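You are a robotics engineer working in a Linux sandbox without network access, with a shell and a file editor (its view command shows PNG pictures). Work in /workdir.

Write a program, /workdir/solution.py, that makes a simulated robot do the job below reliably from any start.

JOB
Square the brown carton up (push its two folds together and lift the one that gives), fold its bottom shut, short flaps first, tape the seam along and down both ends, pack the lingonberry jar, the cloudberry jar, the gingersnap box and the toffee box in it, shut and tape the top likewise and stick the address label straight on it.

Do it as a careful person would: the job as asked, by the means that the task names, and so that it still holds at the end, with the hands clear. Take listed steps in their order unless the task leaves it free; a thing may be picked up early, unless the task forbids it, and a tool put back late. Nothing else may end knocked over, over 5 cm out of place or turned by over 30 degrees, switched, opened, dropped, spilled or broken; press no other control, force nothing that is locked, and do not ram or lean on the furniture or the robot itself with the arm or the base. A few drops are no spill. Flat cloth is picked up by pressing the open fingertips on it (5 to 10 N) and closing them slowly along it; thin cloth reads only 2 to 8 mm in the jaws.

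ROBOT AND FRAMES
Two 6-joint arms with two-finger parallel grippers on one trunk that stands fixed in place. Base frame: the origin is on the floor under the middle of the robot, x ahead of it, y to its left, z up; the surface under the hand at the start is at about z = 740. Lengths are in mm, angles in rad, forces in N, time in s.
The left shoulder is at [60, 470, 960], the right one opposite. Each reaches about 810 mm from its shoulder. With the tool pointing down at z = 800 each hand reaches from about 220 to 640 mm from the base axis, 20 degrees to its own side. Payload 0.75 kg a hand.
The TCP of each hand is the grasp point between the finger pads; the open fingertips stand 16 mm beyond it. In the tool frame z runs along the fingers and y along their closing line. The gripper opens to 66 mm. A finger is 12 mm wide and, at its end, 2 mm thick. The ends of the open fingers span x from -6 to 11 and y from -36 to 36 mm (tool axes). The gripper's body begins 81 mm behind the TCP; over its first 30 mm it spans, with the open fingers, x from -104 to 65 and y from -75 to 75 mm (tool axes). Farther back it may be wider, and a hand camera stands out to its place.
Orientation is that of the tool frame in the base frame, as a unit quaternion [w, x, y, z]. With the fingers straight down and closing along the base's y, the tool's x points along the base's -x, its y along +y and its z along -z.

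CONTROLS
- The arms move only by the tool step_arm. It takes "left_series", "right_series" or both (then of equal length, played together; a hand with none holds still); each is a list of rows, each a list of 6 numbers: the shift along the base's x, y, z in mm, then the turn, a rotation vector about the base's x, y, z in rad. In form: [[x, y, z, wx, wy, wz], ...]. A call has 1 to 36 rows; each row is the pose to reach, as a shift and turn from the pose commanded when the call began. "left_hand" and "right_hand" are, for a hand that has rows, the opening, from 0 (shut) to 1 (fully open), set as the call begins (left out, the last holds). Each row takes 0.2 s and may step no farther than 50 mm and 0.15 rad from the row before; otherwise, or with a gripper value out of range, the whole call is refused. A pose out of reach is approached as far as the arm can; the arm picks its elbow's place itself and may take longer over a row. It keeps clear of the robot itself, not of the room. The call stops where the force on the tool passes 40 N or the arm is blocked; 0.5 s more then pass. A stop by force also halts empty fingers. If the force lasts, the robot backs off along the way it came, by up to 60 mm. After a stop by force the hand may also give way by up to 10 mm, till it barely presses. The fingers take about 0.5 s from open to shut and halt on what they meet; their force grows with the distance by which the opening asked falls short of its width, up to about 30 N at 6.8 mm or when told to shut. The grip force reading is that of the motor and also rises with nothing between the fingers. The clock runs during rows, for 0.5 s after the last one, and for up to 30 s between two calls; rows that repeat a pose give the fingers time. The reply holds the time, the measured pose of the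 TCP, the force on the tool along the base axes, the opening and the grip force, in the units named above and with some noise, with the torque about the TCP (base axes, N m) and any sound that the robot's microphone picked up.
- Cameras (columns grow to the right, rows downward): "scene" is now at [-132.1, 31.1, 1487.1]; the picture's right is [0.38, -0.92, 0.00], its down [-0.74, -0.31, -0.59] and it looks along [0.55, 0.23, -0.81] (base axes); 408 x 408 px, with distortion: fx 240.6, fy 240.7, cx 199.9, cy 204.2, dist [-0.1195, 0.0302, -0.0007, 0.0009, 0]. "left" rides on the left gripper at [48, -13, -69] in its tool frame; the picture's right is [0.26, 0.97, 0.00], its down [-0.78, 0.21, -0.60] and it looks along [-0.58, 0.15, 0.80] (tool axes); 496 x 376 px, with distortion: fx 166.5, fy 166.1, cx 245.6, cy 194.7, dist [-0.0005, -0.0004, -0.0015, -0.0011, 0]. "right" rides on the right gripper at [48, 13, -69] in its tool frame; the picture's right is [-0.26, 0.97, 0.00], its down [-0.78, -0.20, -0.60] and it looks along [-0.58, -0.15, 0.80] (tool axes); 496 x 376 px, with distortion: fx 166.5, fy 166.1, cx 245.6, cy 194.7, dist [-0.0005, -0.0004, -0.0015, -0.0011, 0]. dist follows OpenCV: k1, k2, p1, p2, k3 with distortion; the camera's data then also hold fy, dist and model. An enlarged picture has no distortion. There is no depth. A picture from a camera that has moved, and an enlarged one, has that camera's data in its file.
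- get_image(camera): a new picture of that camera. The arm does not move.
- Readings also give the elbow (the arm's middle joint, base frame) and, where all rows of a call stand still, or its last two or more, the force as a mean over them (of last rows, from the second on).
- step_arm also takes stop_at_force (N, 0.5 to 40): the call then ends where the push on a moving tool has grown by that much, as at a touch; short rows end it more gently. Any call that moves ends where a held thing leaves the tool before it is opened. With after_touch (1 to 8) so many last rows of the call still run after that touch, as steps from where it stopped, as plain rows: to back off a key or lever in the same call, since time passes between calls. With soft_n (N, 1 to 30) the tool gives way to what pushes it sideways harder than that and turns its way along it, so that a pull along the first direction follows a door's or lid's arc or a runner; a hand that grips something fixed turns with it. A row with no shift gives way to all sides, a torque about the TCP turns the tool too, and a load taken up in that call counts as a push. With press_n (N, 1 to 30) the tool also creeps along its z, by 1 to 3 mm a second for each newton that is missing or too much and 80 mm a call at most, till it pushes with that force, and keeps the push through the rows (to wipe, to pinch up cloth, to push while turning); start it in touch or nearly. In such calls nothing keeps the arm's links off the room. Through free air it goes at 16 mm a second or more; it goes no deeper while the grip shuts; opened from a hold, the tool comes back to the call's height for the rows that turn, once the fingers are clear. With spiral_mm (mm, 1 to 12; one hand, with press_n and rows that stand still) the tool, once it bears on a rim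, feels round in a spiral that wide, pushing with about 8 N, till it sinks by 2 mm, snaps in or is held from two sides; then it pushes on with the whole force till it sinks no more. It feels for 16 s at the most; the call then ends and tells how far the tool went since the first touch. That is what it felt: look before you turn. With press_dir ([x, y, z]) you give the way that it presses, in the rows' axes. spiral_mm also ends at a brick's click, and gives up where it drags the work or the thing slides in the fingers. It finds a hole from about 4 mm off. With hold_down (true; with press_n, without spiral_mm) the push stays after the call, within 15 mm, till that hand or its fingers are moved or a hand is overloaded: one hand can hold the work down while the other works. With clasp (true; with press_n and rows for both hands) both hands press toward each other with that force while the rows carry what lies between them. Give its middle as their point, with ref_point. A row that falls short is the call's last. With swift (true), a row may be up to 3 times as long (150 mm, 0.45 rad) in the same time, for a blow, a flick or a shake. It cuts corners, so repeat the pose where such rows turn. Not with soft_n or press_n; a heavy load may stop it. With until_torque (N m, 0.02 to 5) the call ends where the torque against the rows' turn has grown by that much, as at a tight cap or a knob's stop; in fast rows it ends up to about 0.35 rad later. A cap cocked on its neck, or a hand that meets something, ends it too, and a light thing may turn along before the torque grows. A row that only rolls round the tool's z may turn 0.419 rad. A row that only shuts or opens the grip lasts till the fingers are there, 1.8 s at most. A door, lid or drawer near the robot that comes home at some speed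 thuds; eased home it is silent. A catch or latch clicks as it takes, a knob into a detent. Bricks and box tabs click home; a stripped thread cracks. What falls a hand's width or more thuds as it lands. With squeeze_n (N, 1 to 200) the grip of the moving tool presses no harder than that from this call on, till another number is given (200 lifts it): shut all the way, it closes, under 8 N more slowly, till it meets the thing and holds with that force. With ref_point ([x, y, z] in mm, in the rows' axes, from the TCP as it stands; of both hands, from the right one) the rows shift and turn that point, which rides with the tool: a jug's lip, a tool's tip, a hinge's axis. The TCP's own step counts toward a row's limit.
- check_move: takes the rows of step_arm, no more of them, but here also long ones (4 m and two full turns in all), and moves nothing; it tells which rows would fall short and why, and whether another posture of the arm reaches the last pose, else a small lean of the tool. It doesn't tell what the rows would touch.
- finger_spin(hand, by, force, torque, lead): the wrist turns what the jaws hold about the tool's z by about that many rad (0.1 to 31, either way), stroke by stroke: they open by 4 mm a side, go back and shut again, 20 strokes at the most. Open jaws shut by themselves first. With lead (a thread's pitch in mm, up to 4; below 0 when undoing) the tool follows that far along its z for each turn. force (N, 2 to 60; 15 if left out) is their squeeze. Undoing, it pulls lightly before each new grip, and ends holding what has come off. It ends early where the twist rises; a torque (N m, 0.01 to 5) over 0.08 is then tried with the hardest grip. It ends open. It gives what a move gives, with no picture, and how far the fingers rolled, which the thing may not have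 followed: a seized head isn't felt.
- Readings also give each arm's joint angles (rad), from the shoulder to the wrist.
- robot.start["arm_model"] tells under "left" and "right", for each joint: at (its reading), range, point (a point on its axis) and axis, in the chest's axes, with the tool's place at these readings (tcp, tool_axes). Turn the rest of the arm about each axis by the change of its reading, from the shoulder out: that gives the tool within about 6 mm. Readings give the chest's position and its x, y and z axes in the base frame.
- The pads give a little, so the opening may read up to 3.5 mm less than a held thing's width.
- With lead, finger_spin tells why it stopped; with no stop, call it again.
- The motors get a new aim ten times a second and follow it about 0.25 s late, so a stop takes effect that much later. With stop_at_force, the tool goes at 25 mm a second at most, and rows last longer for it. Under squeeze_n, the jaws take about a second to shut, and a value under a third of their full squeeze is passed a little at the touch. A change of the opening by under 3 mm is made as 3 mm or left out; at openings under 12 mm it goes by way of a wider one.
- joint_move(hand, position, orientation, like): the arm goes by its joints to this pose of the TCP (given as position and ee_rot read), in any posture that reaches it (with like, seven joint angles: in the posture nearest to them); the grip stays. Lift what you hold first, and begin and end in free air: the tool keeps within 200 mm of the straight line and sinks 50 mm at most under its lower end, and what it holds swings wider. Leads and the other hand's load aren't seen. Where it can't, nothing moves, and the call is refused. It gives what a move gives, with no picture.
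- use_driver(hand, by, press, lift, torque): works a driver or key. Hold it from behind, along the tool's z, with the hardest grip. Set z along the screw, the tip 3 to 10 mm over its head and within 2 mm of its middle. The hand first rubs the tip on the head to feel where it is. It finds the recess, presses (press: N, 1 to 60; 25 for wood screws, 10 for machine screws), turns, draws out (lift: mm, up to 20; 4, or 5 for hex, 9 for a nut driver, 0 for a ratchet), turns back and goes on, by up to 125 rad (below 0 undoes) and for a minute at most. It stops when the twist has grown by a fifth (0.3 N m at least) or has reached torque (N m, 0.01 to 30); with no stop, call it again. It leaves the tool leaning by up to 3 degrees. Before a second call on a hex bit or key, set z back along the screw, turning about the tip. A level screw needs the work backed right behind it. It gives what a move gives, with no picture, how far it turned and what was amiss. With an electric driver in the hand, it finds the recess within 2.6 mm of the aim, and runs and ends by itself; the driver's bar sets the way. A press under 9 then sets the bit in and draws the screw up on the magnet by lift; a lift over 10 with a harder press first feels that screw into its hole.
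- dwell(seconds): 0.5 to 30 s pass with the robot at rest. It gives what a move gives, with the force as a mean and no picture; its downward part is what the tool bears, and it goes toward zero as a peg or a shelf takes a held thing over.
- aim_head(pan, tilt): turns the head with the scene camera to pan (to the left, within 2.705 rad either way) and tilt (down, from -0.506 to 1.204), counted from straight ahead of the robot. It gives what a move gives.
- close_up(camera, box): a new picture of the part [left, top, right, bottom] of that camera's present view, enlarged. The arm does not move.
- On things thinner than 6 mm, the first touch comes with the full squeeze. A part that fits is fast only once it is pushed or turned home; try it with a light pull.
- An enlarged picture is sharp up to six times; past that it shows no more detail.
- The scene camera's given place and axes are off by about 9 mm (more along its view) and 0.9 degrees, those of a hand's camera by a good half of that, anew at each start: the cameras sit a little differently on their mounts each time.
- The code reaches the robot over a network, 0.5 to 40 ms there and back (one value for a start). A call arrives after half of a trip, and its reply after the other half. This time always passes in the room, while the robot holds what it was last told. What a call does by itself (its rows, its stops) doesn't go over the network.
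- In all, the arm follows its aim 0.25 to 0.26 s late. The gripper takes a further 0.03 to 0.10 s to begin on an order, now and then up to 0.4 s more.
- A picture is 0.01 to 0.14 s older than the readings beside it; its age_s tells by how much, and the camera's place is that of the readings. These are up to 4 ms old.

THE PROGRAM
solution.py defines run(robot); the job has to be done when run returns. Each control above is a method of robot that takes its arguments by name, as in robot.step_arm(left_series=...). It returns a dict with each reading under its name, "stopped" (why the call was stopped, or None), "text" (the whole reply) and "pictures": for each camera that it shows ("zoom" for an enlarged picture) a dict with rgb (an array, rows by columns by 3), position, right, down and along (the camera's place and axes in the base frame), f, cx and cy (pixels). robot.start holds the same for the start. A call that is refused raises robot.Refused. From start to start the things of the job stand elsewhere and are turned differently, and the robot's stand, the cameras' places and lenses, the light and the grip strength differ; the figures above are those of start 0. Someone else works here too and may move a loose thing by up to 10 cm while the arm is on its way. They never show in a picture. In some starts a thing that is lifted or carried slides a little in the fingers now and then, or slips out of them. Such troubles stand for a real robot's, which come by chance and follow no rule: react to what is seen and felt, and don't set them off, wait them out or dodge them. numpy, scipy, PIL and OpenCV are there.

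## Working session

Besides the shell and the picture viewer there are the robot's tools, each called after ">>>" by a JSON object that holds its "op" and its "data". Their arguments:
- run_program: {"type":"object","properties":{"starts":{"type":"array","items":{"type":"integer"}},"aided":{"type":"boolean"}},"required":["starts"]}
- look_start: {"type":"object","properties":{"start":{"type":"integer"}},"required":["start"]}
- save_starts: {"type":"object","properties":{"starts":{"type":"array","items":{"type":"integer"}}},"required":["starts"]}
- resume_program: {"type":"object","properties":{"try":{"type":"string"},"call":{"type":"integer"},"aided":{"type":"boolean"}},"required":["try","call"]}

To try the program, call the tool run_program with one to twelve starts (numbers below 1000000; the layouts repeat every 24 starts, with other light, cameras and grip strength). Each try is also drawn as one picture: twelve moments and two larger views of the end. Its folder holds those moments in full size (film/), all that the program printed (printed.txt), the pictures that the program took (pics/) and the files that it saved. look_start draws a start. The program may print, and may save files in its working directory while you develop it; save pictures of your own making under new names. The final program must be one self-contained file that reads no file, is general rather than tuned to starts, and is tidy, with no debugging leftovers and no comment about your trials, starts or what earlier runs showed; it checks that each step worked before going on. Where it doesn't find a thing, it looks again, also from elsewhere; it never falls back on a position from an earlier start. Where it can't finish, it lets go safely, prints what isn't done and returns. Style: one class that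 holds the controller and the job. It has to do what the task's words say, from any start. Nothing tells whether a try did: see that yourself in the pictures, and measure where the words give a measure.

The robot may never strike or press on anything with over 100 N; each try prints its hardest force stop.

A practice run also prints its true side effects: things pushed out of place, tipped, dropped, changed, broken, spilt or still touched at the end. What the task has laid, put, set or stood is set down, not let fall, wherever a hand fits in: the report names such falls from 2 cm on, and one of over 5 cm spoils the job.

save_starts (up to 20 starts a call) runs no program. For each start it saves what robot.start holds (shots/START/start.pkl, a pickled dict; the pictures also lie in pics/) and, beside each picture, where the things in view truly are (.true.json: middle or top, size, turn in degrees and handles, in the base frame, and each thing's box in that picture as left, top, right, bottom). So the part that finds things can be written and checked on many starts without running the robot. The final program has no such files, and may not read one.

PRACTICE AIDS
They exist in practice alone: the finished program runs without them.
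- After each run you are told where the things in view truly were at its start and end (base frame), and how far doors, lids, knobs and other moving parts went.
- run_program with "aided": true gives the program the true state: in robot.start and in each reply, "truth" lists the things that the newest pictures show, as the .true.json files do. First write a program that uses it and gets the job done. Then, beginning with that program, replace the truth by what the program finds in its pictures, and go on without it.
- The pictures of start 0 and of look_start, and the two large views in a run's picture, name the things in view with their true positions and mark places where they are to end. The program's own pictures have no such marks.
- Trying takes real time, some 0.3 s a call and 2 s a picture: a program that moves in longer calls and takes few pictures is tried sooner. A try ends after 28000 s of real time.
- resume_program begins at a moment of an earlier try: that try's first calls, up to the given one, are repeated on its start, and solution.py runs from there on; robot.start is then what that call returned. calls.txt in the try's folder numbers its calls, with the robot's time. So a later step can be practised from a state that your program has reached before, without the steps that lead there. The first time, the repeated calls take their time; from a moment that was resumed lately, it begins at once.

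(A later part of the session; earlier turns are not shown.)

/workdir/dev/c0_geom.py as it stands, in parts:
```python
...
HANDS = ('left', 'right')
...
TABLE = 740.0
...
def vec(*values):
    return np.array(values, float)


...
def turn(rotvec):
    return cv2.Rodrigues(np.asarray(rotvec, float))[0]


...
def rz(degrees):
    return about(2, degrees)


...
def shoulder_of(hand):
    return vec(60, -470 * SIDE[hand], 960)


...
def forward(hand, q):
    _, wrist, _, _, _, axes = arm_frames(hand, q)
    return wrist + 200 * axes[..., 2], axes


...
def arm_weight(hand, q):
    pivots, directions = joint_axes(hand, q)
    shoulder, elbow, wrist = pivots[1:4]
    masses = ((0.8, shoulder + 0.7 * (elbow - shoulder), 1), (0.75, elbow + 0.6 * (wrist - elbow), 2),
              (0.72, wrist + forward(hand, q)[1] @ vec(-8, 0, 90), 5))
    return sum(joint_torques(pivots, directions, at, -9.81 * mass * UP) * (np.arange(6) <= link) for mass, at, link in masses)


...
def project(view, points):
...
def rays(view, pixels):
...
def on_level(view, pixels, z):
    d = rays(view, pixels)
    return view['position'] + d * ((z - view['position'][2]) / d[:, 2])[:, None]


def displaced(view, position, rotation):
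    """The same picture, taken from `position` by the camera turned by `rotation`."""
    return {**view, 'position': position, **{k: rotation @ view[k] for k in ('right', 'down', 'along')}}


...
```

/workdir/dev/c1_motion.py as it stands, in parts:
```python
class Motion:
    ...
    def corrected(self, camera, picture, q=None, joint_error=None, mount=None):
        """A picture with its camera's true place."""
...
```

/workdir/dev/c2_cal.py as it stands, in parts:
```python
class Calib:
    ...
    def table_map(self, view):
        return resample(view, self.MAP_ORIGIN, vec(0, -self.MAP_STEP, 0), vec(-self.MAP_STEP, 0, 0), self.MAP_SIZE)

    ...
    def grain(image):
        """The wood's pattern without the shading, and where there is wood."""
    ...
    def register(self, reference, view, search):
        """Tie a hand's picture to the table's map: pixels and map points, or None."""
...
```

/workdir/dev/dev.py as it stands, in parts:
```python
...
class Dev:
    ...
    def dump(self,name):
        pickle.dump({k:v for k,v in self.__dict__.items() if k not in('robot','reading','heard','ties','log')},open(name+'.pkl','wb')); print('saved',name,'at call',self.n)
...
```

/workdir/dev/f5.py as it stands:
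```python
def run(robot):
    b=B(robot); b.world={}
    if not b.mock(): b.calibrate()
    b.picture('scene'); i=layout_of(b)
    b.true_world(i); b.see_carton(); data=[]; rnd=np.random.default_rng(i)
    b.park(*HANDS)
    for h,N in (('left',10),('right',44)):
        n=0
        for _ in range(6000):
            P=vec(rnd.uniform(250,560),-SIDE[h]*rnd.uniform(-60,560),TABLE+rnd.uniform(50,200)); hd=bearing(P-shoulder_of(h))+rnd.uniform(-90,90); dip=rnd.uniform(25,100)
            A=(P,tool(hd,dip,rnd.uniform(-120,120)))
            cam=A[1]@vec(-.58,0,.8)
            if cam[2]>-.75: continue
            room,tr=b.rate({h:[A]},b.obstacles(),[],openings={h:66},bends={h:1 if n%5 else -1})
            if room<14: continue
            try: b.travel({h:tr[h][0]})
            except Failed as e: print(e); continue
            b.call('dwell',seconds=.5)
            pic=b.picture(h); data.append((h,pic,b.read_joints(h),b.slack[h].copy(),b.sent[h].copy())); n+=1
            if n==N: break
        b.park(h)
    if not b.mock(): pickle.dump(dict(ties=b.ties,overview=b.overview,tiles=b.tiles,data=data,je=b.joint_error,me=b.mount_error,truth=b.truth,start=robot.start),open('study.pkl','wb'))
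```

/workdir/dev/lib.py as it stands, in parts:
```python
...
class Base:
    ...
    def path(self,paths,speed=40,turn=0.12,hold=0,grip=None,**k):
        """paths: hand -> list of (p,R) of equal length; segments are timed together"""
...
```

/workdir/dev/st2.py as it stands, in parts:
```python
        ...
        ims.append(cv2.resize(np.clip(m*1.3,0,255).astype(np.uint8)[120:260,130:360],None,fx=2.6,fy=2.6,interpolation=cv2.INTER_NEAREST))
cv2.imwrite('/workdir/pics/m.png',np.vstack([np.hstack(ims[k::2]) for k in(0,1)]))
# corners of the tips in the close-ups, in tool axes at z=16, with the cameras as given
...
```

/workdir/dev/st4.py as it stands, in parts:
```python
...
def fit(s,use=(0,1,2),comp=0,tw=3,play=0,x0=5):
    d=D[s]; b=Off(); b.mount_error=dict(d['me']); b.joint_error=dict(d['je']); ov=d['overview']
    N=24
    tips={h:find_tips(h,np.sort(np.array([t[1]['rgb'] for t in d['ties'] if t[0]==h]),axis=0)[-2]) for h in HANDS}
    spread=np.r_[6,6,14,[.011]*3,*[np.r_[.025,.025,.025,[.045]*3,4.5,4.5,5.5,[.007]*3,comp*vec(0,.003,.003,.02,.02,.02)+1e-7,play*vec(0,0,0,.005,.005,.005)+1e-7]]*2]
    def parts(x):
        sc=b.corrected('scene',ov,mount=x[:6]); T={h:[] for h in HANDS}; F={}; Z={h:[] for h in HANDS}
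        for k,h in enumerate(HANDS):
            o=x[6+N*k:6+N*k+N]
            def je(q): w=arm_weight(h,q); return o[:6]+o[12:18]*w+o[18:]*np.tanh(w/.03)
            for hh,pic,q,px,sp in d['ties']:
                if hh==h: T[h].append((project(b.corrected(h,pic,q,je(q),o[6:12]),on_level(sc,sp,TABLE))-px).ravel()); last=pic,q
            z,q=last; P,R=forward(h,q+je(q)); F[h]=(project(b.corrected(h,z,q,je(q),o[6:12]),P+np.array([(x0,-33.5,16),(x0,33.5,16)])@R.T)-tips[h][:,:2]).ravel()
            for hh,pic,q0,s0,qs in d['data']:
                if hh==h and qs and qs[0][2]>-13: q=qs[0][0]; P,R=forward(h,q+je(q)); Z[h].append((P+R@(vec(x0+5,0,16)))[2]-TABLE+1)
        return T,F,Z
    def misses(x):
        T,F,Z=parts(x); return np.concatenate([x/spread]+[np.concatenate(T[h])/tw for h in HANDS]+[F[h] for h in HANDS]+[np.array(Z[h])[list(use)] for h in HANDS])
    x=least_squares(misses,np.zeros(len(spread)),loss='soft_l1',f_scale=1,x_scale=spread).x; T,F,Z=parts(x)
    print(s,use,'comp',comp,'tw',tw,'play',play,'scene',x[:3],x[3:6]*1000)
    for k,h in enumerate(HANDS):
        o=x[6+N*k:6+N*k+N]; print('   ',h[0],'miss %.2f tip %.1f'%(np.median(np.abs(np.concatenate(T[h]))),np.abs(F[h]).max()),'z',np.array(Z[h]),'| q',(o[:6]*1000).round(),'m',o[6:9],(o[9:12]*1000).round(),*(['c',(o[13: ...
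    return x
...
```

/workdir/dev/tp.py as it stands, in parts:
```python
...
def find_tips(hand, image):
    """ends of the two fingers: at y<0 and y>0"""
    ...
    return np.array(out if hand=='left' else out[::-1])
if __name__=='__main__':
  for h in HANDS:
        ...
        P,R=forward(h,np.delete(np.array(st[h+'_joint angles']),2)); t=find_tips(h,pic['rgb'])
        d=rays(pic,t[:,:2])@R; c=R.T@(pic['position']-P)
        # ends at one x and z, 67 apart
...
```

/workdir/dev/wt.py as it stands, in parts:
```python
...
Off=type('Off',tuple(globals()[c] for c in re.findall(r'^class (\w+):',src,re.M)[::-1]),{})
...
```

>>> {"op": "run_program", "data": {"starts": [121,124,125,126], "aided": true}}

```text
start 121: the program ran to its end; ended at 465 s after 241 calls; force stops 0; side effects: none; picture: runs/059_start121/film.png
truly, at the start (base frame, mm): brown carton middle [383.0, -115.0, 742.0], turned -77.0 degrees; lingonberry jar middle [315.0, 186.0, 781.0], turned 110.0 degrees; brown carton inside top [340.0, -125.0, 813.0], turned -77.0 degrees; cloudberry jar middle [277.0, 290.0, 781.0], turned 110.0 degrees; gingersnap box middle [397.0, 216.0, 768.0], turned 110.0 degrees; toffee box middle [359.0, 320.0, 765.0], turned 110.0 degrees; address label middle [506.0, 215.0, 815.0], turned -88.0 degrees; preserve board middle [336.0, 253.0, 744.0], turned 110.0 degrees; label feeder middle [532.0, 216.0, 777.0], turned -88.0 degrees; brown carton left bottom flap middle [296.0, -104.0, 748.0], turned to 0.0 degrees (shut 90.0, open 0.0); brown carton front bottom flap middle [299.0, -134.0, 742.0], turned to 0.0 degrees (shut 90.0, open 0.0); brown carton left wall middle [377.0, -86.0, 748.0], turned to 2.0 degrees (shut 90.0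, open 0.0); brown carton left top flap middle [457.0, -67.0, 748.0], turned to 0.0 degrees (shut 90.0, open 0.0); brown carton back bottom flap middle [331.0, -271.0, 751.0], turned to 0.0 degrees (shut 90.0, open 0.0); brown carton front top flap middle [467.0, -95.0, 742.0], turned to 0.0 degrees (shut 90.0, open 0.0); brown carton back wall middle [415.0, -251.0, 751.0], turned to 178.0 degrees (shut 90.0, open 0.0)
truly, at the end (base frame, mm): brown carton middle [383.0, -115.0, 742.0], turned -77.0 degrees; lingonberry jar middle [315.0, 186.0, 781.0], turned 110.0 degrees; brown carton inside top [340.0, -125.0, 813.0], turned -77.0 degrees; cloudberry jar middle [277.0, 290.0, 781.0], turned 110.0 degrees; gingersnap box middle [397.0, 216.0, 768.0], turned 110.0 degrees; toffee box middle [359.0, 320.0, 765.0], turned 110.0 degrees; address label middle [506.0, 215.0, 815.0], turned -88.0 degrees; blue tape gun middle [395.0, -445.0, 769.0], turned 16.0 degrees; brown carton back bottom flap middle [331.0, -271.0, 751.0], turned to 0.0 degrees (shut 90.0, open 0.0); brown carton back wall middle [415.0, -251.0, 751.0], turned to 178.0 degrees (shut 90.0, open 0.0); preserve board middle [336.0, 253.0, 744.0], turned 110.0 degrees
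truly, parts that move: brown carton left bottom flap turns from 90 (shut) to 0 (open) degrees: 0 at the start, 0 to 0 on the way, 0 at the end; brown carton front bottom flap turns from 90 (shut) to 0 (open) degrees: 0 at the start, 0 to 0 on the way, 0 at the end; brown carton left wall turns from 90 (shut) to 0 (open) degrees: 2 at the start, 2 to 2 on the way, 2 at the end; brown carton left top flap turns from 90 (shut) to 0 (open) degrees: 0 at the start, 0 to 0 on the way, 0 at the end; brown carton back bottom flap turns from 90 (shut) to 0 (open) degrees: 0 at the start, 0 to 0 on the way, 0 at the end; brown carton front top flap turns from 90 (shut) to 0 (open) degrees: 0 at the start, 0 to 0 on the way, 0 at the end; brown carton back wall turns from 90 (shut) to 0 (open) degrees: 178 at the start, 178 to 178 on the way, 178 at the end; brown carton back top flap turns from 90 (shut) to 0 (open) degrees: 0 at the start, 0 to 0 on the way, 0 at the end
END

start 124: the program ran to its end; ended at 467 s after 240 calls; force stops 0; side effects: none; picture: runs/059_start124/film.png
truly, at the start (base frame, mm): brown carton middle [468.0, 2.0, 742.0], turned -96.0 degrees; lingonberry jar middle [381.0, 371.0, 781.0], turned -86.0 degrees; brown carton inside top [423.0, 6.0, 813.0], turned -96.0 degrees; cloudberry jar middle [389.0, 261.0, 781.0], turned -86.0 degrees; gingersnap box middle [294.0, 364.0, 768.0], turned -86.0 degrees; toffee box middle [303.0, 255.0, 765.0], turned -86.0 degrees; address label middle [507.0, 249.0, 815.0], turned -78.0 degrees; brown carton left bottom flap middle [389.0, 41.0, 748.0], turned to 0.0 degrees (shut 90.0, open 0.0); brown carton front bottom flap middle [382.0, 11.0, 742.0], turned to 0.0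 degrees (shut 90.0, open 0.0); brown carton back bottom flap middle [366.0, -128.0, 751.0], turned to 0.0 degrees (shut 90.0, open 0.0); brown carton left wall middle [471.0, 31.0, 748.0], turned to 2.0 degrees (shut 90.0, open 0.0); brown carton back wall middle [452.0, -138.0, 751.0], turned to 178.0 degrees (shut 90.0, open 0.0); brown carton left top flap middle [553.0, 22.0, 748.0], turned to 0.0 degrees (shut 90.0, open 0.0); brown carton front top flap middle [553.0, -8.0, 742.0], turned to 0.0 degrees (shut 90.0, open 0.0); brown carton back top flap middle [538.0, -147.0, 751.0], turned to 0.0 degrees (shut 90.0, open 0.0); preserve board middle [343.0, 313.0, 744.0], turned -86.0 degrees
truly, at the end (base frame, mm): brown carton middle [468.0, 2.0, 742.0], turned -96.0 degrees; lingonberry jar middle [381.0, 371.0, 781.0], turned -86.0 degrees; brown carton inside top [423.0, 6.0, 813.0], turned -96.0 degrees; cloudberry jar middle [389.0, 261.0, 781.0], turned -86.0 degrees; gingersnap box middle [319.0, 346.0, 768.0], turned -84.0 degrees; toffee box middle [303.0, 255.0, 765.0], turned -86.0 degrees; address label middle [507.0, 249.0, 815.0], turned -78.0 degrees; blue tape gun middle [404.0, -357.0, 769.0], turned 1.0 degrees; preserve board middle [343.0, 313.0, 744.0], turned -86.0 degrees
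truly, parts that move: brown carton left bottom flap turns from 90 (shut) to 0 (open) degrees: 0 at the start, 0 to 0 on the way, 0 at the end; brown carton front bottom flap turns from 90 (shut) to 0 (open) degrees: 0 at the start, 0 to 0 on the way, 0 at the end; brown carton back bottom flap turns from 90 (shut) to 0 (open) degrees: 0 at the start, 0 to 0 on the way, 0 at the end; brown carton left wall turns from 90 (shut) to 0 (open) degrees: 2 at the start, 2 to 2 on the way, 2 at the end; brown carton back wall turns from 90 (shut) to 0 (open) degrees: 178 at the start, 178 to 178 on the way, 178 at the end; brown carton left top flap turns from 90 (shut) to 0 (open) degrees: 0 at the start, 0 to 0 on the way, 0 at the end; brown carton front top flap turns from 90 (shut) to 0 (open) degrees: 0 at the start, 0 to 0 on the way, 0 at the end; brown carton back top flap turns from 90 (shut) to 0 (open) degrees: 0 at the start, 0 to 0 on the way, 0 at the end
END

start 125: the program ran to its end; ended at 485 s after 247 calls; force stops 0; side effects: none; picture: runs/059_start125/film.png
truly, at the start (base frame, mm): brown carton middle [440.0, -160.0, 742.0], turned -99.0 degrees; lingonberry jar middle [428.0, 331.0, 781.0], turned -86.0 degrees; brown carton inside top [396.0, -153.0, 813.0], turned -99.0 degrees; cloudberry jar middle [435.0, 221.0, 781.0], turned -86.0 degrees; gingersnap box middle [342.0, 325.0, 768.0], turned -86.0 degrees; toffee box middle [349.0, 215.0, 765.0], turned -86.0 degrees; address label middle [534.0, 130.0, 815.0], turned -90.0 degrees; brown carton left bottom flap middle [363.0, -117.0, 748.0], turned to 0.0 degrees (shut 90.0, open 0.0); brown carton front bottom flap middle [355.0, -147.0, 742.0], turned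 to 0.0 degrees (shut 90.0, open 0.0); brown carton left wall middle [445.0, -130.0, 748.0], turned to 2.0 degrees (shut 90.0, open 0.0); preserve board middle [390.0, 273.0, 744.0], turned -86.0 degrees; brown carton left top flap middle [526.0, -142.0, 748.0], turned to 0.0 degrees (shut 90.0, open 0.0); brown carton back bottom flap middle [334.0, -285.0, 751.0], turned to 0.0 degrees (shut 90.0, open 0.0); brown carton front top flap middle [526.0, -173.0, 742.0], turned to 0.0 degrees (shut 90.0, open 0.0); brown carton back wall middle [419.0, -298.0, 751.0], turned to 178.0 degrees (shut 90.0, open 0.0); label feeder middle [560.0, 130.0, 777.0], turned -90.0 degrees
truly, at the end (base frame, mm): brown carton middle [440.0, -160.0, 742.0], turned -99.0 degrees; lingonberry jar middle [428.0, 331.0, 781.0], turned -86.0 degrees; brown carton inside top [396.0, -153.0, 813.0], turned -99.0 degrees; cloudberry jar middle [435.0, 221.0, 781.0], turned -86.0 degrees; gingersnap box middle [342.0, 325.0, 768.0], turned -86.0 degrees; toffee box middle [349.0, 215.0, 765.0], turned -86.0 degrees; address label middle [534.0, 130.0, 815.0], turned -90.0 degrees; blue tape gun middle [430.0, -510.0, 769.0], turned 5.0 degrees; brown carton right bottom flap middle [333.0, -315.0, 744.0], turned to -0.0 degrees (shut 90.0, open 0.0); brown carton right wall middle [415.0, -328.0, 744.0], turned to 2.0 degrees (shut 90.0, open 0.0); brown carton back bottom flap middle [334.0, -285.0, 751.0], turned to 0.0 degrees (shut 90.0, open 0.0); brown carton back wall middle [419.0, -298.0, 751.0], turned to 178.0 degrees (shut 90.0, open 0.0); preserve board middle [390.0, 273.0, 744.0], turned -86.0 degrees
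truly, parts that move: brown carton left bottom flap turns from 90 (shut) to 0 (open) degrees: 0 at the start, 0 to 0 on the way, 0 at the end; brown carton front bottom flap turns from 90 (shut) to 0 (open) degrees: 0 at the start, 0 to 0 on the way, 0 at the end; brown carton left wall turns from 90 (shut) to 0 (open) degrees: 2 at the start, 2 to 2 on the way, 2 at the end; brown carton left top flap turns from 90 (shut) to 0 (open) degrees: 0 at the start, 0 to 0 on the way, 0 at the end; brown carton back bottom flap turns from 90 (shut) to 0 (open) degrees: 0 at the start, 0 to 0 on the way, 0 at the end; brown carton front top flap turns from 90 (shut) to 0 (open) degrees: 0 at the start, 0 to 0 on the way, 0 at the end; brown carton back wall turns from 90 (shut) to 0 (open) degrees: 178 at the start, 178 to 178 on the way, 178 at the end; brown carton back top flap turns from 90 (shut) to 0 (open) degrees: 0 at the start, 0 to 0 on the way, 0 at the end
END

start 126: the program ran to its end; ended at 483 s after 250 calls; force stops 0; side effects: none; picture: runs/059_start126/film.png
truly, at the start (base frame, mm): brown carton middle [388.0, -152.0, 742.0], turned -80.0 degrees; lingonberry jar middle [379.0, 193.0, 781.0], turned -87.0 degrees; brown carton inside top [344.0, -160.0, 813.0], turned -80.0 degrees; cloudberry jar middle [385.0, 83.0, 781.0], turned -87.0 degrees; gingersnap box middle [292.0, 188.0, 768.0], turned -87.0 degrees; toffee box middle [298.0, 78.0, 765.0], turned -87.0 degrees; address label middle [517.0, 141.0, 815.0], turned -111.0 degrees; preserve board middle [340.0, 136.0, 744.0], turned -87.0 degrees; brown carton left bottom flap middle [302.0, -137.0, 748.0], turned to 0.0 degrees (shut 90.0, open 0.0);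 brown carton left wall middle [383.0, -123.0, 748.0], turned to 2.0 degrees (shut 90.0, open 0.0); brown carton front bottom flap middle [303.0, -168.0, 742.0], turned to 0.0 degrees (shut 90.0, open 0.0); label feeder middle [542.0, 131.0, 777.0], turned -111.0 degrees; brown carton left top flap middle [464.0, -108.0, 748.0], turned to 0.0 degrees (shut 90.0, open 0.0); brown carton front top flap middle [473.0, -137.0, 742.0], turned to 0.0 degrees (shut 90.0, open 0.0); brown carton back bottom flap middle [328.0, -305.0, 751.0], turned to 0.0 degrees (shut 90.0, open 0.0); brown carton back wall middle [413.0, -290.0, 751.0], turned to 178.0 degrees (shut 90.0, open 0.0)
truly, at the end (base frame, mm): brown carton middle [388.0, -152.0, 742.0], turned -80.0 degrees; lingonberry jar middle [379.0, 193.0, 781.0], turned -87.0 degrees; brown carton inside top [344.0, -160.0, 813.0], turned -80.0 degrees; cloudberry jar middle [385.0, 83.0, 781.0], turned -87.0 degrees; gingersnap box middle [292.0, 188.0, 768.0], turned -87.0 degrees; toffee box middle [298.0, 78.0, 765.0], turned -87.0 degrees; address label middle [517.0, 141.0, 815.0], turned -111.0 degrees; blue tape gun middle [453.0, -546.0, 769.0], turned 10.0 degrees; brown carton back bottom flap middle [328.0, -305.0, 751.0], turned to 0.0 degrees (shut 90.0, open 0.0); brown carton back wall middle [413.0, -290.0, 751.0], turned to 178.0 degrees (shut 90.0, open 0.0)
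truly, parts that move: brown carton left bottom flap turns from 90 (shut) to 0 (open) degrees: 0 at the start, 0 to 0 on the way, 0 at the end; brown carton left wall turns from 90 (shut) to 0 (open) degrees: 2 at the start, 2 to 2 on the way, 2 at the end; brown carton front bottom flap turns from 90 (shut) to 0 (open) degrees: 0 at the start, 0 to 0 on the way, 0 at the end; brown carton left top flap turns from 90 (shut) to 0 (open) degrees: 0 at the start, 0 to 0 on the way, 0 at the end; brown carton front top flap turns from 90 (shut) to 0 (open) degrees: 0 at the start, 0 to 0 on the way, 0 at the end; brown carton back bottom flap turns from 90 (shut) to 0 (open) degrees: 0 at the start, 0 to 0 on the way, 0 at the end; brown carton back wall turns from 90 (shut) to 0 (open) degrees: 178 at the start, 178 to 178 on the way, 178 at the end; brown carton back top flap turns from 90 (shut) to 0 (open) degrees: 0 at the start, 0 to 0 on the way, 0 at the end
END
```

```bash
cd /workdir/dev; cat > st5.py <<'E'
from wt import *
from tp import find_tips
import os
def load(s):
    f=f'/tmp/reg{s}.pkl'
    if os.path.exists(f): return pickle.load(open(f,'rb'))
    d=pickle.load(open(f'/workdir/runs/059_start{s}/study.pkl','rb')); b=Off(); b.mount_error=d['me']; b.joint_error=d['je']; ov=d['overview']
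    mosaic=np.zeros(b.MAP_SIZE[::-1]+(3,),np.uint8)
    for t in d['tiles']:
        part=b.table_map(t); seen=cv2.erode(part.max(axis=2),np.ones((5,5),np.uint8))>0; mosaic[seen]=part[seen]
    ref,_=b.grain(mosaic); ties=[(*t,None,None) for t in d['ties']]
    for h,pic,q,slack,sent in d['data']:
        g=b.corrected(h,pic,q); c=np.r_[g['position'][:2],TABLE]; g['position']=g['position']+on_level(ov,project(b.corrected('scene',ov),c),TABLE)[0]-c
        r=b.register(ref,g,20)
        if r is not None: ties.append((h,pic,q,r[0],project(ov,r[1]),slack,sent))
    tips={h:find_tips(h,np.sort(np.array([t[1]['rgb'] for t in d['ties'] if t[0]==h]),axis=0)[-2]) for h in HANDS}
    for t in ties: t[1].pop('rgb')
    o=dict(ties=ties,tips=tips,ov=ov,me=d['me'],je=d['je']); pickle.dump(o,open(f,'wb')); return o
def fit(s,terms,hands=HANDS,x0=5):
    d=load(s); b=Off(); b.mount_error=dict(d['me']); b.joint_error=dict(d['je']); ov=d['ov']
    sp=np.r_[[.03]*3,[.05]*3,4.5,4.5,5.5,[.007]*3,[t[2] for t in terms]]; N=len(sp)
    spread=np.r_[8,8,14,[.011]*3,sp,sp]
    feats=[np.array([np.eye(6)[j]*f(t[0],t[2],t[5]) for j,f,_ in terms]).reshape(-1,6) for t in d['ties']]
    def parts(x):
        sc=b.corrected('scene',ov,mount=x[:6]); T={h:[] for h in HANDS}; F={}
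        for k,h in enumerate(HANDS):
            o=x[6+N*k:6+N*k+N]
            for (hh,pic,q,px,spx,_,_),f in zip(d['ties'],feats):
                if hh==h: je=o[:6]+o[12:]@f; v=b.corrected(h,pic,q,je,o[6:12]); T[h].append((project(v,on_level(sc,spx,TABLE))-px).ravel()); last=q+je
            P,R=forward(h,last); F[h]=(project(v,P+np.array([(x0,-33.5,16),(x0,33.5,16)])@R.T)-d['tips'][h][:,:2]).ravel()
        return T,F
    def misses(x):
        T,F=parts(x); return np.concatenate([x/spread]+[np.concatenate(T[h])/2 for h in HANDS]+[F[h]*2 for h in HANDS])
    x=least_squares(misses,np.zeros(len(spread)),loss='soft_l1',f_scale=1,x_scale=spread,max_nfev=12).x; T,F=parts(x)
    print(s,'scene',x[:3],x[3:6]*1000)
    for k,h in enumerate(HANDS):
        o=x[6+N*k:6+N*k+N]; print('   ',h[0],len(T[h]),'miss %.2f tip %.1f'%(np.median(np.abs(np.concatenate(T[h]))),np.abs(F[h]).max()),'| q',(o[:6]*1000).round(),'m',o[6:9],(o[9:12]*1000).round(),'t',(o[12:]*1000).round(1))
    return x,b,d,N
if __name__=='__main__':
    import matplotlib; matplotlib.use('Agg'); import matplotlib.pyplot as plt
    S=(121,124,125,126); fig,ax=plt.subplots(4,6,figsize=(18,10))
    for r,s in enumerate(S):
        x,b,d,N=fit(s,[]); sc=b.corrected('scene',d['ov'],mount=x[:6])
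        for hh,pic,q,px,spx,slack,sent in d['ties']:
            o=x[6+N*HANDS.index(hh):][:N]
            e=least_squares(lambda e:np.r_[(project(b.corrected(hh,pic,q,e,o[6:12]),on_level(sc,spx,TABLE))-px).ravel(),(e-o[:6])/.03],o[:6]).x
            w=arm_weight(hh,q)
            for j in range(6): ax[r,j].plot(w[j] if j else q[0],1000*(e[j]-o[j]),'.',color='r' if hh=='right' else 'b'); ax[r,j].set_ylim(-40,40)
    plt.tight_layout(); plt.savefig('/workdir/pics/m.png',dpi=75)
E
OMP_NUM_THREADS=1 python3 st5.py
```

```text
Traceback (most recent call last):
  File "/workdir/dev/st5.py", line 40, in <module>
    import matplotlib; matplotlib.use('Agg'); import matplotlib.pyplot as plt
    ^^^^^^^^^^^^^^^^^
ModuleNotFoundError: No module named 'matplotlib'
```

```bash
cd /workdir/dev; python3 - <<'E'
s=open('st5.py').read()
s=s[:s.index("if __name__")]+'''if __name__=='__main__':
    S=(121,124,125,126); im=np.full((4*200,6*220,3),255,np.uint8); WR=(1.5,9,4,.8,.8,.1)
    for r,s in enumerate(S):
        x,b,d,N=fit(s,[]); sc=b.corrected('scene',d['ov'],mount=x[:6])
        for j in range(6): cv2.rectangle(im,(j*220,r*200),(j*220+219,r*200+199),(0,0,0)); cv2.line(im,(j*220+110,r*200),(j*220+110,r*200+199),(200,200,200)); cv2.line(im,(j*220,r*200+100),(j*220+219,r*200+100),(200,200,200))
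        for hh,pic,q,px,spx,slack,sent in d['ties']:
            o=x[6+N*HANDS.index(hh):][:N]
            e=least_squares(lambda e:np.r_[(project(b.corrected(hh,pic,q,e,o[6:12]),on_level(sc,spx,TABLE))-px).ravel(),(e-o[:6])/.03],o[:6]).x
            w=arm_weight(hh,q)
            for j in range(6): cv2.circle(im,(int(j*220+110+105*(w[j] if j else q[0])/WR[j]),int(r*200+100-3000*(e[j]-o[j]))),2,(0,0,255) if hh=='right' else (255,0,0),-1)
    cv2.imwrite('/workdir/pics/m.png',im)
'''
open('st5.py','w').write(s)
E
OMP_NUM_THREADS=1 python3 st5.py
```

```text
121 scene [ -2.4  -9.6 -17.2] [-7.9 24.7  4.5]
    l 17 miss 0.39 tip 1.3 | q [13.  0.  3. -1.  1. -4.] m [-0.6 -0.   5.4] [ 2. -8.  1.] t []
    r 38 miss 1.75 tip 3.9 | q [  4.  22. -11. -63.  62.  17.] m [-8.  -1.   0.3] [-1. 14.  4.] t []
124 scene [  8.1 -13.4  -1.8] [-4.  -2.2  9.4]
    l 15 miss 0.34 tip 0.3 | q [ 8.  0.  2. -3. -1. 19.] m [  8.9  -0.6 -12.3] [-6.  0.  1.] t []
    r 39 miss 0.85 tip 4.5 | q [-4. 14. -4. -4.  1.  0.] m [-4.5 -0.5 -7.8] [ 8.  2. -1.] t []
125 scene [-4.4 -5.  17.8] [-3.4  2.7 24.1]
    l 19 miss 0.29 tip 3.1 | q [  4.  -3.   4.  13. -11.  39.] m [ 0.8 -1.  -4.6] [-8. -4.  2.] t []
    r 36 miss 0.68 tip 1.0 | q [-2.  4.  2. -4.  9.  5.] m [-2.8 -7.3 -0.8] [-1. -3. -0.] t []
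126 scene [ -1.5   0.3 -29.8] [-4.1  4.1 12.1]
    l 17 miss 0.33 tip 3.4 | q [ 29.  -2.   0. -64. -20. -58.] m [ 2.1  2.4 -3.7] [-3.  1.  1.] t []
    r 43 miss 0.36 tip 2.0 | q [  1.   1.  -4. -25.  24.  -8.] m [ 2.6  0.2 -8.3] [ 0.  8. -0.] t []
```

View /workdir/pics/m.png

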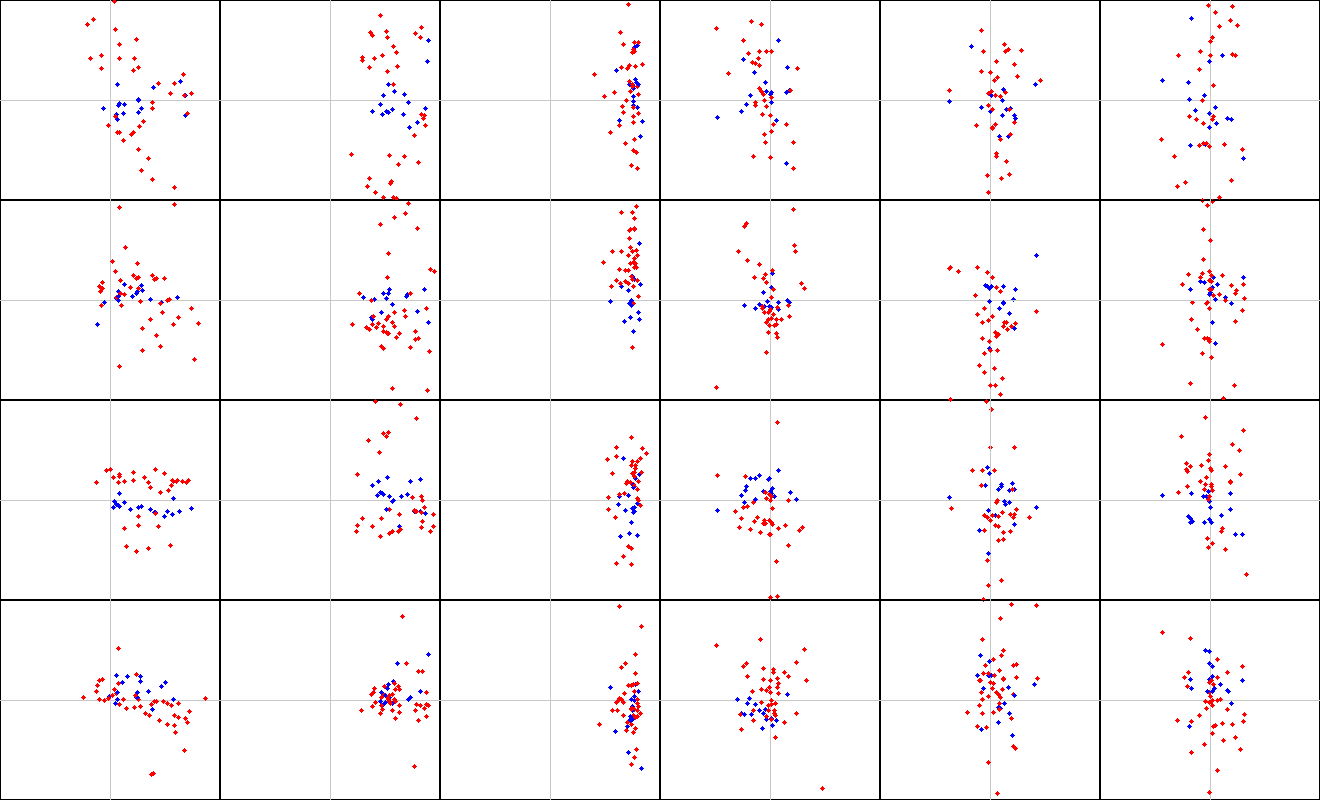

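```bash
cd /workdir/dev; cat > st6.py <<'E'
from st5 import *
W=lambda j:(j,lambda h,q,s:arm_weight(h,q)[j],.02)
TERMS={'gain':[(j,lambda h,q,s,j=j:q[j],.03) for j in range(6)],'comp':[W(j) for j in range(1,6)],
 'play':[(j,lambda h,q,s,j=j:np.tanh(arm_weight(h,q)[j]/.03),.01) for j in range(3,6)],
 'slack':[(j,lambda h,q,s,j=j:0 if s is None else s[j],.01) for j in range(6)],
 'sin':[(j,lambda h,q,s,j=j,f=f:f(q[j]),.02) for j in range(6) for f in(np.sin,np.cos)]}
def fit2(s,names,h='right'):
    d=load(s); b=Off(); b.mount_error=dict(d['me']); b.joint_error=dict(d['je']); ov=d['ov']
    terms=sum([TERMS.get(n,[]) for n in names],[]); on=lambda n:1 if n in names else 1e-5
    ties=[t for t in d['ties'] if t[0]==h and ('noflip' not in names or t[2][4]>0)]
    spread=np.r_[8,8,14,[.011]*3,[.03]*3,[.05]*3,4.5,4.5,5.5,[.007]*3,on('toolt')*vec(8,8,8),on('toolr')*vec(.05,.05,.05),on('base')*vec(10,10,10,.02,.02,.02),[t[2] for t in terms]]
    Fe=np.array([np.array([np.eye(6)[j]*f(t[0],t[2],t[5]) for j,f,_ in terms]).reshape(-1,6) for t in ties]); Q=np.array([t[2] for t in ties])
    P0,R0=forward(h,Q); cam=np.array([r.T@(t[1]['position']-p) for t,p,r in zip(ties,P0,R0)]); ax=np.array([r.T@np.column_stack([t[1][k] for k in('right','down','along')]) for t,r in zip(ties,R0)])
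    idx=np.concatenate([[k]*len(t[3]) for k,t in enumerate(ties)]); N=np.concatenate([(lambda r:r[:,:2]/r[:,2:])(rays(t[1],t[3])@np.column_stack([t[1][k] for k in('right','down','along')])) for t in ties]); SP=np.concatenate([t[4] for t in ties])
    tn=(lambda r:r[:,:2]/r[:,2:])(rays(ties[0][1],d['tips'][h][:,:2])@np.column_stack([ties[0][1][k] for k in('right','down','along')]))
    def parts(x):
        X=on_level(b.corrected('scene',ov,mount=x[:6]),SP,TABLE)
        P,R=forward(h,Q+x[6:12]+np.einsum('k,nkj->nj',x[30:],Fe)); P=P+R@x[18:21]; R=R@turn(x[21:24])
        B=turn(x[27:30]); P=(P-shoulder_of(h))@B.T+shoulder_of(h)+x[24:27]; R=B@R
        C=P+np.einsum('nij,nj->ni',R,cam+x[12:15]); A=R@turn(x[15:18])@ax
        u=np.einsum('ni,nij->nj',X-C[idx],A[idx]); t=(np.array([(5,-33.5,16),(5,33.5,16)])-cam[0]-x[12:15])@turn(x[15:18])@ax[0]
        return 166*(u[:,:2]/u[:,2:]-N).ravel(),166*(t[:,:2]/t[:,2:]-tn).ravel()
    x=least_squares(lambda x:(lambda T,F:np.r_[x/spread,T/2,F*2])(*parts(x)),np.zeros(len(spread)),loss='soft_l1',x_scale=spread,max_nfev=25).x; T,F=parts(x)
    print(s,h[0],'%-18s'%','.join(names),'miss %.2f tip %.1f'%(np.median(np.abs(T)),np.abs(F).max()),'q',(x[6:12]*1000).round(),*(['tt',x[18:21]] if 'toolt' in names else []),*(['tr',(x[21:24]*1000).round()] if 'toolr' in names else []),*(['b',x[24:27],(x[27:30]*1000).round()] if 'base' in names else []),*(['t',(x[30:]*1000).round()] if terms else []))
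if __name__=='__main__':
    for s in eval(sys.argv[1]):
        for n in sys.argv[3:]: fit2(s,n.split(','),sys.argv[2])
E
OMP_NUM_THREADS=1 python3 st6.py 121,124,125 right none noflip toolt toolr base gain comp play slack sin
```

```text
121 r none               miss 1.55 tip 3.6 q [ 28.  30. -14. -63.  64.  21.]
121 r noflip             miss 1.56 tip 4.6 q [ 22.  25. -14. -67.  60.  26.]
121 r toolt              miss 1.52 tip 0.2 q [ 27.  31. -14. -64.  64.  17.] tt [-1.7  1.1  2.1]
121 r toolr              miss 1.55 tip 3.6 q [ 28.  30. -14. -63.  64.  10.] tr [-6. 12. 10.]
121 r base               miss 1.16 tip 3.9 q [ 10. -34.   6. -58.  66.  20.] b [  3.3 -12.1  -5.3] [-30.  24.   4.]
121 r gain               miss 1.28 tip 4.1 q [   5.   25. -123.  -62.   69.   20.] t [31. 24. 43.  0. 21. -0.]
121 r comp               miss 1.48 tip 4.6 q [ 28.  48. -24. -62.  65.  22.] t [-3.  0.  7. 14. -6.]
121 r play               miss 1.54 tip 5.5 q [ 29.  24. -12. -62.  62.  24.] t [3. 6. 2.]
121 r slack              miss 1.57 tip 3.4 q [ 24.  29. -13. -63.  65.  21.] t [ 2.  0.  1. -0.  1.  2.]
121 r sin                miss 1.18 tip 5.3 q [ 49.  -1. -28. -62.  73.  20.] t [ 11. -49.  31.  23. -24. -37.   0.  -2.  23.  -5.   4.  -2.]
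124 r none               miss 0.97 tip 4.5 q [13. 24. -8. -5.  2.  5.]
124 r noflip             miss 1.04 tip 5.0 q [ 13.  28. -10.  -6.   2.   4.]
124 r toolt              miss 0.99 tip 0.1 q [14. 26. -9. -5.  2.  3.] tt [-1.8 -0.1 -3.5]
124 r toolr              miss 0.97 tip 4.5 q [13. 24. -8. -5.  2.  2.] tr [ 7. -3.  2.]
124 r base               miss 0.67 tip 1.6 q [ 8.  3. -0. -4.  1.  2.] b [-2.8 -3.1  0.2] [-20.   4.   4.]
124 r gain               miss 0.82 tip 5.0 q [16. 18. 50. -6.  1.  1.] t [ -9.  -7. -20.   1. -10.  -0.]
124 r comp               miss 0.84 tip 3.8 q [ 8. -1. -1. -6.  1.  1.] t [  2.   2.  28. -10.  32.]
124 r play               miss 0.94 tip 4.3 q [10. 24. -7. -5.  2.  4.] t [ 1. -2.  1.]
124 r slack              miss 0.95 tip 3.7 q [11. 19. -2. -4.  1.  5.] t [ 2.  3.  1.  0. -0.  1.]
124 r sin                miss 0.78 tip 4.2 q [28. 39.  4. -3. -2. -2.] t [-22. -15. -14. -25.  15.  16.  -6.  -3. -12.   4.   1.   0.]
125 r none               miss 0.73 tip 1.2 q [21.  6.  0. -4.  9.  3.]
125 r noflip             miss 0.79 tip 1.4 q [22.  7. -0. -3. 10.  5.]
125 r toolt              miss 0.74 tip 0.0 q [22.  7.  0. -4.  9.  4.] tt [-1.1  0.1 -0.1]
125 r toolr              miss 0.73 tip 0.9 q [21.  6.  0. -4.  9.  2.] tr [ -3. -11.   2.]
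125 r base               miss 0.79 tip 1.4 q [14. -8.  6. -3.  9.  3.] b [-0.6 -3.5 -3.1] [-6.  3.  6.]
125 r gain               miss 0.83 tip 1.4 q [ 14.  10. -58.  -4.   8.   6.] t [11. 13. 21.  1. 13.  0.]
125 r comp               miss 0.86 tip 1.4 q [22.  9.  9. -4.  9.  5.] t [-0. -4.  9. 26.  2.]
125 r play               miss 0.79 tip 2.0 q [22.  5.  0. -4.  8.  3.] t [2. 3. 0.]
125 r slack              miss 0.74 tip 0.9 q [21.  7. -0. -4.  8.  3.] t [-1. -1. -1. -1. -0. -0.]
125 r sin                miss 0.89 tip 2.0 q [ 38. -24.  -7.  -4.   5.   6.] t [  1. -24.  25.  35. -20. -17.   4.   1.  20.   5.  -4.   5.]
```

```bash
cd /workdir/dev; cat > /tmp/a.py <<'E'
import sys; sys.path.insert(0,'/workdir/dev')
from st5 import *
np.set_printoptions(precision=0,suppress=True,linewidth=190)
s=int(sys.argv[1]); x,b,d,N=fit(s,[]); sc=b.corrected('scene',d['ov'],mount=x[:6]); rows=[]
for hh,pic,q,px,spx,slack,sent in d['ties']:
    if hh!='right': continue
    o=x[6+N:]; v=b.corrected(hh,pic,q,o[:6],o[6:12]); X=on_level(sc,spx,TABLE)
    f=least_squares(lambda e:(project(displaced(v,v['position']+e[:3],turn(e[3:])),X)-px).ravel(),np.zeros(6))
    rows.append((X[:,1].mean(),X.mean(0)[:2],X.std(0)[:2],v['position'],f.x[:3],f.x[3:]*1000,np.degrees(q),round(np.abs(f.fun).mean(),2)))
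for r in sorted(rows,key=lambda r:r[0]): print(*r[1:])
E
OMP_NUM_THREADS=1 python3 /tmp/a.py 121
```

```text
121 scene [ -2. -10. -17.] [-8. 25.  4.]
    l 17 miss 0.39 tip 1.3 | q [13.  0.  3. -1.  1. -4.] m [-1. -0.  5.] [ 2. -8.  1.] t []
    r 38 miss 1.75 tip 3.9 | q [  4.  22. -11. -63.  62.  17.] m [-8. -1.  0.] [-1. 14.  4.] t []
[ 381. -634.] [101.  80.] [ 425. -511. 1000.] [-5. 11.  4.] [-31.  -6.   3.] [-14.   9. 103.   5.  71.  65.] 0.25
[ 350. -628.] [65. 67.] [ 291. -509.  985.] [-3.  9.  3.] [-24.  -2.   2.] [-19.  -9. 129.   8.  61.  22.] 0.21
[ 284. -615.] [33. 92.] [ 299. -513.  943.] [-3.  6.  3.] [ -5. -13.  -1.] [  4. -17. 150. 154. -52.  22.] 0.21
[ 431. -603.] [158.  60.] [ 518. -463. 1010.] [-7. 11.  4.] [-22. -14.   3.] [  5.   7. 109. 157. -47.  -9.] 0.24
[ 389. -597.] [120.  41.] [ 324. -482.  942.] [-6.  6.  3.] [-16. -14.   1.] [ -7.  -1. 129.  -1.  50.  28.] 0.23
[ 498. -593.] [164. 108.] [ 372. -436. 1018.] [-6. -1. 10.] [16. -8.  4.] [  5.   1. 109.  -1.  65.   5.] 0.44
[ 570. -555.] [100.  82.] [ 481. -394.  950.] [-7.  5.  7.] [-8. -7. -1.] [  8.  11. 113. -16.  32. 101.] 0.33
[ 687. -547.] [82. 53.] [ 483. -391.  975.] [-7.  0. 11.] [ 24. -15.  13.] [ 19.  23.  89. 154. -69. 157.] 0.33
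[ 612. -542.] [86. 34.] [ 516. -513.  916.] [-6. 10.  7.] [-29.  -5.  -3.] [-16.  23. 105.  37.  33.  46.] 0.26
[ 409. -523.] [120.  66.] [ 286. -408.  939.] [-5.  5.  3.] [-10. -11.   1.] [  8.  -5. 134.   3.  50.  28.] 0.29
[ 519. -510.] [112.  54.] [ 397. -535.  900.] [-5.  5.  7.] [ -5. -10.  -5.] [ -7.  19. 111.   1.  50. -48.] 0.38
[ 520. -411.] [ 87. 159.] [ 496. -253. 1011.] [-7.  7.  6.] [-11. -13.  -2.] [21. 30. 68.  7. 76. 37.] 0.31
[ 546. -403.] [ 99. 118.] [ 426. -274.  969.] [ 8.  9. -8.] [-48.  13. -17.] [ 23.   5. 121.  -3.  17.  92.] 0.42
[ 589. -361.] [ 68. 137.] [ 456. -371.  938.] [-5.  5.  7.] [-0.  0. -5.] [ 20.  21.  98.  -6.  53. -50.] 0.34
[ 386. -267.] [40. 62.] [ 253. -366.  888.] [ 4. -6. -7.] [22.  1. 12.] [  53.    5.  147.  121.  -47. -163.] 0.16
[ 426. -256.] [76. 63.] [ 359. -312.  940.] [ 1. -6. -6.] [ 23. -17.   5.] [ 23.  13. 111.  12.  53.  -6.] 0.23
[ 404. -253.] [45. 83.] [ 260. -247.  884.] [ 1. -2. -6.] [  3. -21.  -3.] [  35.    5.  142. -131.  -21. -151.] 0.18
[ 397. -249.] [75. 58.] [ 414. -397.  910.] [ 4. -3. -6.] [3. 3. 1.] [  17.   11.  120.    5.   45. -125.] 0.26
[ 423. -245.] [70. 58.] [ 311. -391.  988.] [ 2. -3. -6.] [0. 3. 6.] [  24.  -14.  132.    8.   53. -104.] 0.21
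[ 402. -244.] [62. 76.] [ 290. -129.  907.] [ 1.  1. -4.] [-6. -7.  4.] [ 50.  18. 109.   5.  48.  95.] 0.25
[ 407. -217.] [57. 56.] [ 381. -471.  953.] [ 3. -4. -7.] [ 9. -5.  2.] [  6.   4. 120.   4.  52. -85.] 0.16
[ 408. -216.] [50. 68.] [ 284. -525.  999.] [ 2. -3. -9.] [ 8. -8.  3.] [ -1. -14. 132.  -2.  65. -81.] 0.2
[ 407. -209.] [59. 71.] [ 394. -448.  984.] [ 5. -4. -9.] [12.  5. 10.] [   7.   -7.  127.   15.   39. -126.] 0.19
[ 432. -196.] [71. 76.] [ 385. -384.  971.] [ 5. -4. -6.] [13.  4. 10.] [ 11.  -1. 121.  31.  36. -68.] 0.28
[ 413. -192.] [51. 89.] [ 363. -357.  976.] [ 5. -6. -6.] [20.  5.  6.] [ 26.   6. 112.  -1.  60. -52.] 0.2
[ 394. -191.] [54. 94.] [ 534. -198.  899.] [ 7.  0. -3.] [-1.  7.  2.] [ 27.  39.  73.   8.  68. 145.] 0.33
[ 403. -154.] [41. 81.] [ 438. -238.  940.] [ 7. -3. -4.] [12. 10.  4.] [19. 32. 86. 39. 68.  2.] 0.35
[ 445. -148.] [ 66. 126.] [324. -30. 966.] [-3.  1.  2.] [  4. -10.  12.] [52. 35. 68. 11. 76. 72.] 0.4
[ 375. -145.] [58. 75.] [286. -75. 932.] [ 0.  1. -6.] [-12.  -8.  -4.] [  67.   17.  111.  -32.   41. -165.] 0.28
[ 367. -134.] [36. 73.] [ 320. -286.  903.] [ 8. -6. -9.] [23.  8. 14.] [  35.   -1.  143. -131.  -24.   -4.] 0.19
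[ 385. -110.] [38. 35.] [ 537. -195.  891.] [  6.  -5. -10.] [45. 19.  7.] [  31.   37.   81.   15.   43. -145.] 0.19
[373. -98.] [52. 60.] [ 460. -312.  960.] [ 10.  -9. -27.] [78. 19. 37.] [  8.  15. 114.  66.  63. 137.] 0.4
[445. -43.] [ 84. 131.] [ 339. -192. 1001.] [ 10. -12.   1.] [36. 34. 23.] [ 53.  13.  98. -16.  58. -36.] 0.43
[342. -15.] [21. 31.] [285. -93. 872.] [ 9. -2. 15.] [-9. 81. 24.] [ 63.  34.  89.   5.  58. -77.] 0.27
[468.   2.] [ 80. 111.] [ 339. -211.  951.] [-2. -4.  2.] [19.  1. 11.] [ 35.   6. 119.  50.  24. -48.] 0.39
[301.  43.] [28. 36.] [349.  10. 879.] [-3.  3.  6.] [-5.  1.  0.] [  60.   43.   70.   10.   62. -155.] 0.18
[420.  54.] [139.  39.] [ 490. -156.  929.] [-3.  3.  4.] [ 5. 10.  3.] [  40.   40.   66.    6.   68. -106.] 0.18
[341.  70.] [71. 41.] [346. -37. 866.] [-2.  2.  5.] [ 3. 13.  1.] [ 61.  41.  78.   4.  48. -92.] 0.25
```

```bash
cd /workdir/dev; python3 - <<'E'
s=open('st6.py').read()
s=s.replace("    spread=np.r_[8,8,14","""    c=pickle.load(open(f'/workdir/runs/059_start{s}/study.pkl','rb'))['truth']['carton']; fl=vec(*c['centre']),rz(c['yaw']); sc0=b.corrected('scene',ov); new=[]; H=[]
    for t in ties:
        L=(on_level(sc0,t[4],750)-fl[0])@fl[1]; dd=np.maximum(np.abs(L[:,0]-70)-170,np.abs(L[:,1])-121); keep=(np.abs(dd)>22) if 'lvl' in names else dd>22
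        if keep.sum()>8: new.append((*t[:3],t[3][keep],t[4][keep],*t[5:])); H.append(np.where(dd<0,747.2+5.5*np.clip((L[:,0]+100)/140,0,1),740)[keep])
    ties=new; H=np.concatenate(H)
    spread=np.r_[8,8,14""").replace("SP,TABLE)","SP,H)").replace("'miss %.2f","len(ties),'miss %.2f")
open('st6.py','w').write(s)
E
OMP_NUM_THREADS=1 python3 st6.py 121,124,125,126 right none lvl lvl,toolr,toolt lvl,base lvl,gain lvl,comp lvl,play lvl,slack
```

```text
121 r none               19 miss 0.36 tip 0.7 q [ 18.  10.  -4. -64.  67.  18.]
121 r lvl                37 miss 0.42 tip 1.9 q [ 18.   8.  -2. -62.  68.  19.]
121 r lvl,toolr,toolt    37 miss 0.41 tip 0.2 q [ 18.   7.  -2. -62.  68.   8.] tt [-0.1  0.8  1.9] tr [0. 4. 8.]
121 r lvl,base           37 miss 0.30 tip 1.9 q [ 12.  -2.   0. -61.  68.  18.] b [ 1.2  6.2 -1.6] [-8. -1.  5.]
121 r lvl,gain           37 miss 0.41 tip 2.2 q [ 19.   8.   8. -62.  67.  19.] t [-2. -3. -4.  0. -2.  0.]
121 r lvl,comp           37 miss 0.42 tip 1.8 q [ 18.   7.  -1. -62.  68.  19.] t [ 0. -0.  2. -3.  8.]
121 r lvl,play           37 miss 0.42 tip 2.0 q [ 18.   7.  -2. -62.  68.  19.] t [1. 0. 1.]
121 r lvl,slack          37 miss 0.42 tip 1.8 q [ 18.   8.  -3. -62.  67.  19.] t [-1. -0. -0.  0. -0.  0.]
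124 r none               28 miss 0.21 tip 1.3 q [ 9. -1.  0. -6.  0.  7.]
124 r lvl                39 miss 0.22 tip 1.5 q [ 9. -1.  0. -6.  1.  7.]
124 r lvl,toolr,toolt    39 miss 0.22 tip 0.2 q [ 9. -2.  0. -6.  1.  4.] tt [-1.   0.3  1.5] tr [ 8. -2.  4.]
124 r lvl,base           39 miss 0.21 tip 1.6 q [ 6.  1. -1. -6.  0.  7.] b [-3.6  4.2  1. ] [ 0. -0.  3.]
124 r lvl,gain           39 miss 0.20 tip 1.2 q [ 8. -1. -6. -6.  0.  6.] t [ 1.  2.  2.  0.  2. -0.]
124 r lvl,comp           39 miss 0.21 tip 1.4 q [ 9. -2. -0. -6.  1.  7.] t [ 0.  0. -2. -2. -5.]
124 r lvl,play           39 miss 0.21 tip 1.3 q [ 9. -0. -1. -6.  1.  7.] t [-1. -0. -1.]
124 r lvl,slack          39 miss 0.21 tip 1.4 q [ 9. -2.  0. -6.  1.  7.] t [-0.  0.  0.  0.  0. -0.]
125 r none               29 miss 0.26 tip 2.2 q [16.  1. -1. -9.  9.  6.]
125 r lvl                36 miss 0.29 tip 2.3 q [15. -0. -0. -9.  9.  6.]
125 r lvl,toolr,toolt    36 miss 0.29 tip 0.0 q [15.  0. -1. -9.  9.  2.] tt [-0.9  1.   0.7] tr [-1. -2.  2.]
125 r lvl,base           36 miss 0.21 tip 2.3 q [11.  7. -3. -9.  9.  7.] b [-1.3 -0.5  0.8] [-1. -6.  5.]
125 r lvl,gain           36 miss 0.25 tip 2.4 q [15. -4.  4. -9.  9.  6.] t [-0.  4. -0. -0. -0. -0.]
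125 r lvl,comp           36 miss 0.24 tip 2.3 q [15. -6.  3. -9.  9.  6.] t [ 1. -0. -1. -1.  0.]
125 r lvl,play           36 miss 0.28 tip 2.0 q [ 15.   1.  -1. -10.   9.   6.] t [-1. -1. -1.]
125 r lvl,slack          36 miss 0.28 tip 2.3 q [15. -1. -0. -9.  9.  6.] t [ 0.  1.  1. -0.  0. -0.]
126 r none               41 miss 0.24 tip 2.1 q [  8.  -0.  -1. -24.  24.  -5.]
126 r lvl                43 miss 0.25 tip 2.0 q [  8.  -0.  -1. -24.  24.  -5.]
126 r lvl,toolr,toolt    43 miss 0.24 tip 0.1 q [  8.  -0.  -1. -24.  24.  -3.] tt [-1.3  0.7  1.2] tr [ 0.  7. -3.]
126 r lvl,base           43 miss 0.23 tip 2.1 q [  8.  -8.   1. -24.  24.  -4.] b [ 6.9 -1.5  0.9] [-2.  7.  3.]
126 r lvl,gain           43 miss 0.24 tip 1.9 q [  8.   3.  -1. -24.  24.  -6.] t [-1. -3. -1. -0.  0. -0.]
126 r lvl,comp           43 miss 0.24 tip 1.9 q [  8.   2.  -3. -24.  24.  -5.] t [-0.  0.  1. -3.  2.]
126 r lvl,play           43 miss 0.25 tip 2.0 q [  8.  -1.  -1. -24.  24.  -5.] t [ 0. -0.  1.]
126 r lvl,slack          43 miss 0.25 tip 1.9 q [  8.   0.  -2. -24.  24.  -5.] t [-0. -0.  0.  0.  0. -0.]
```

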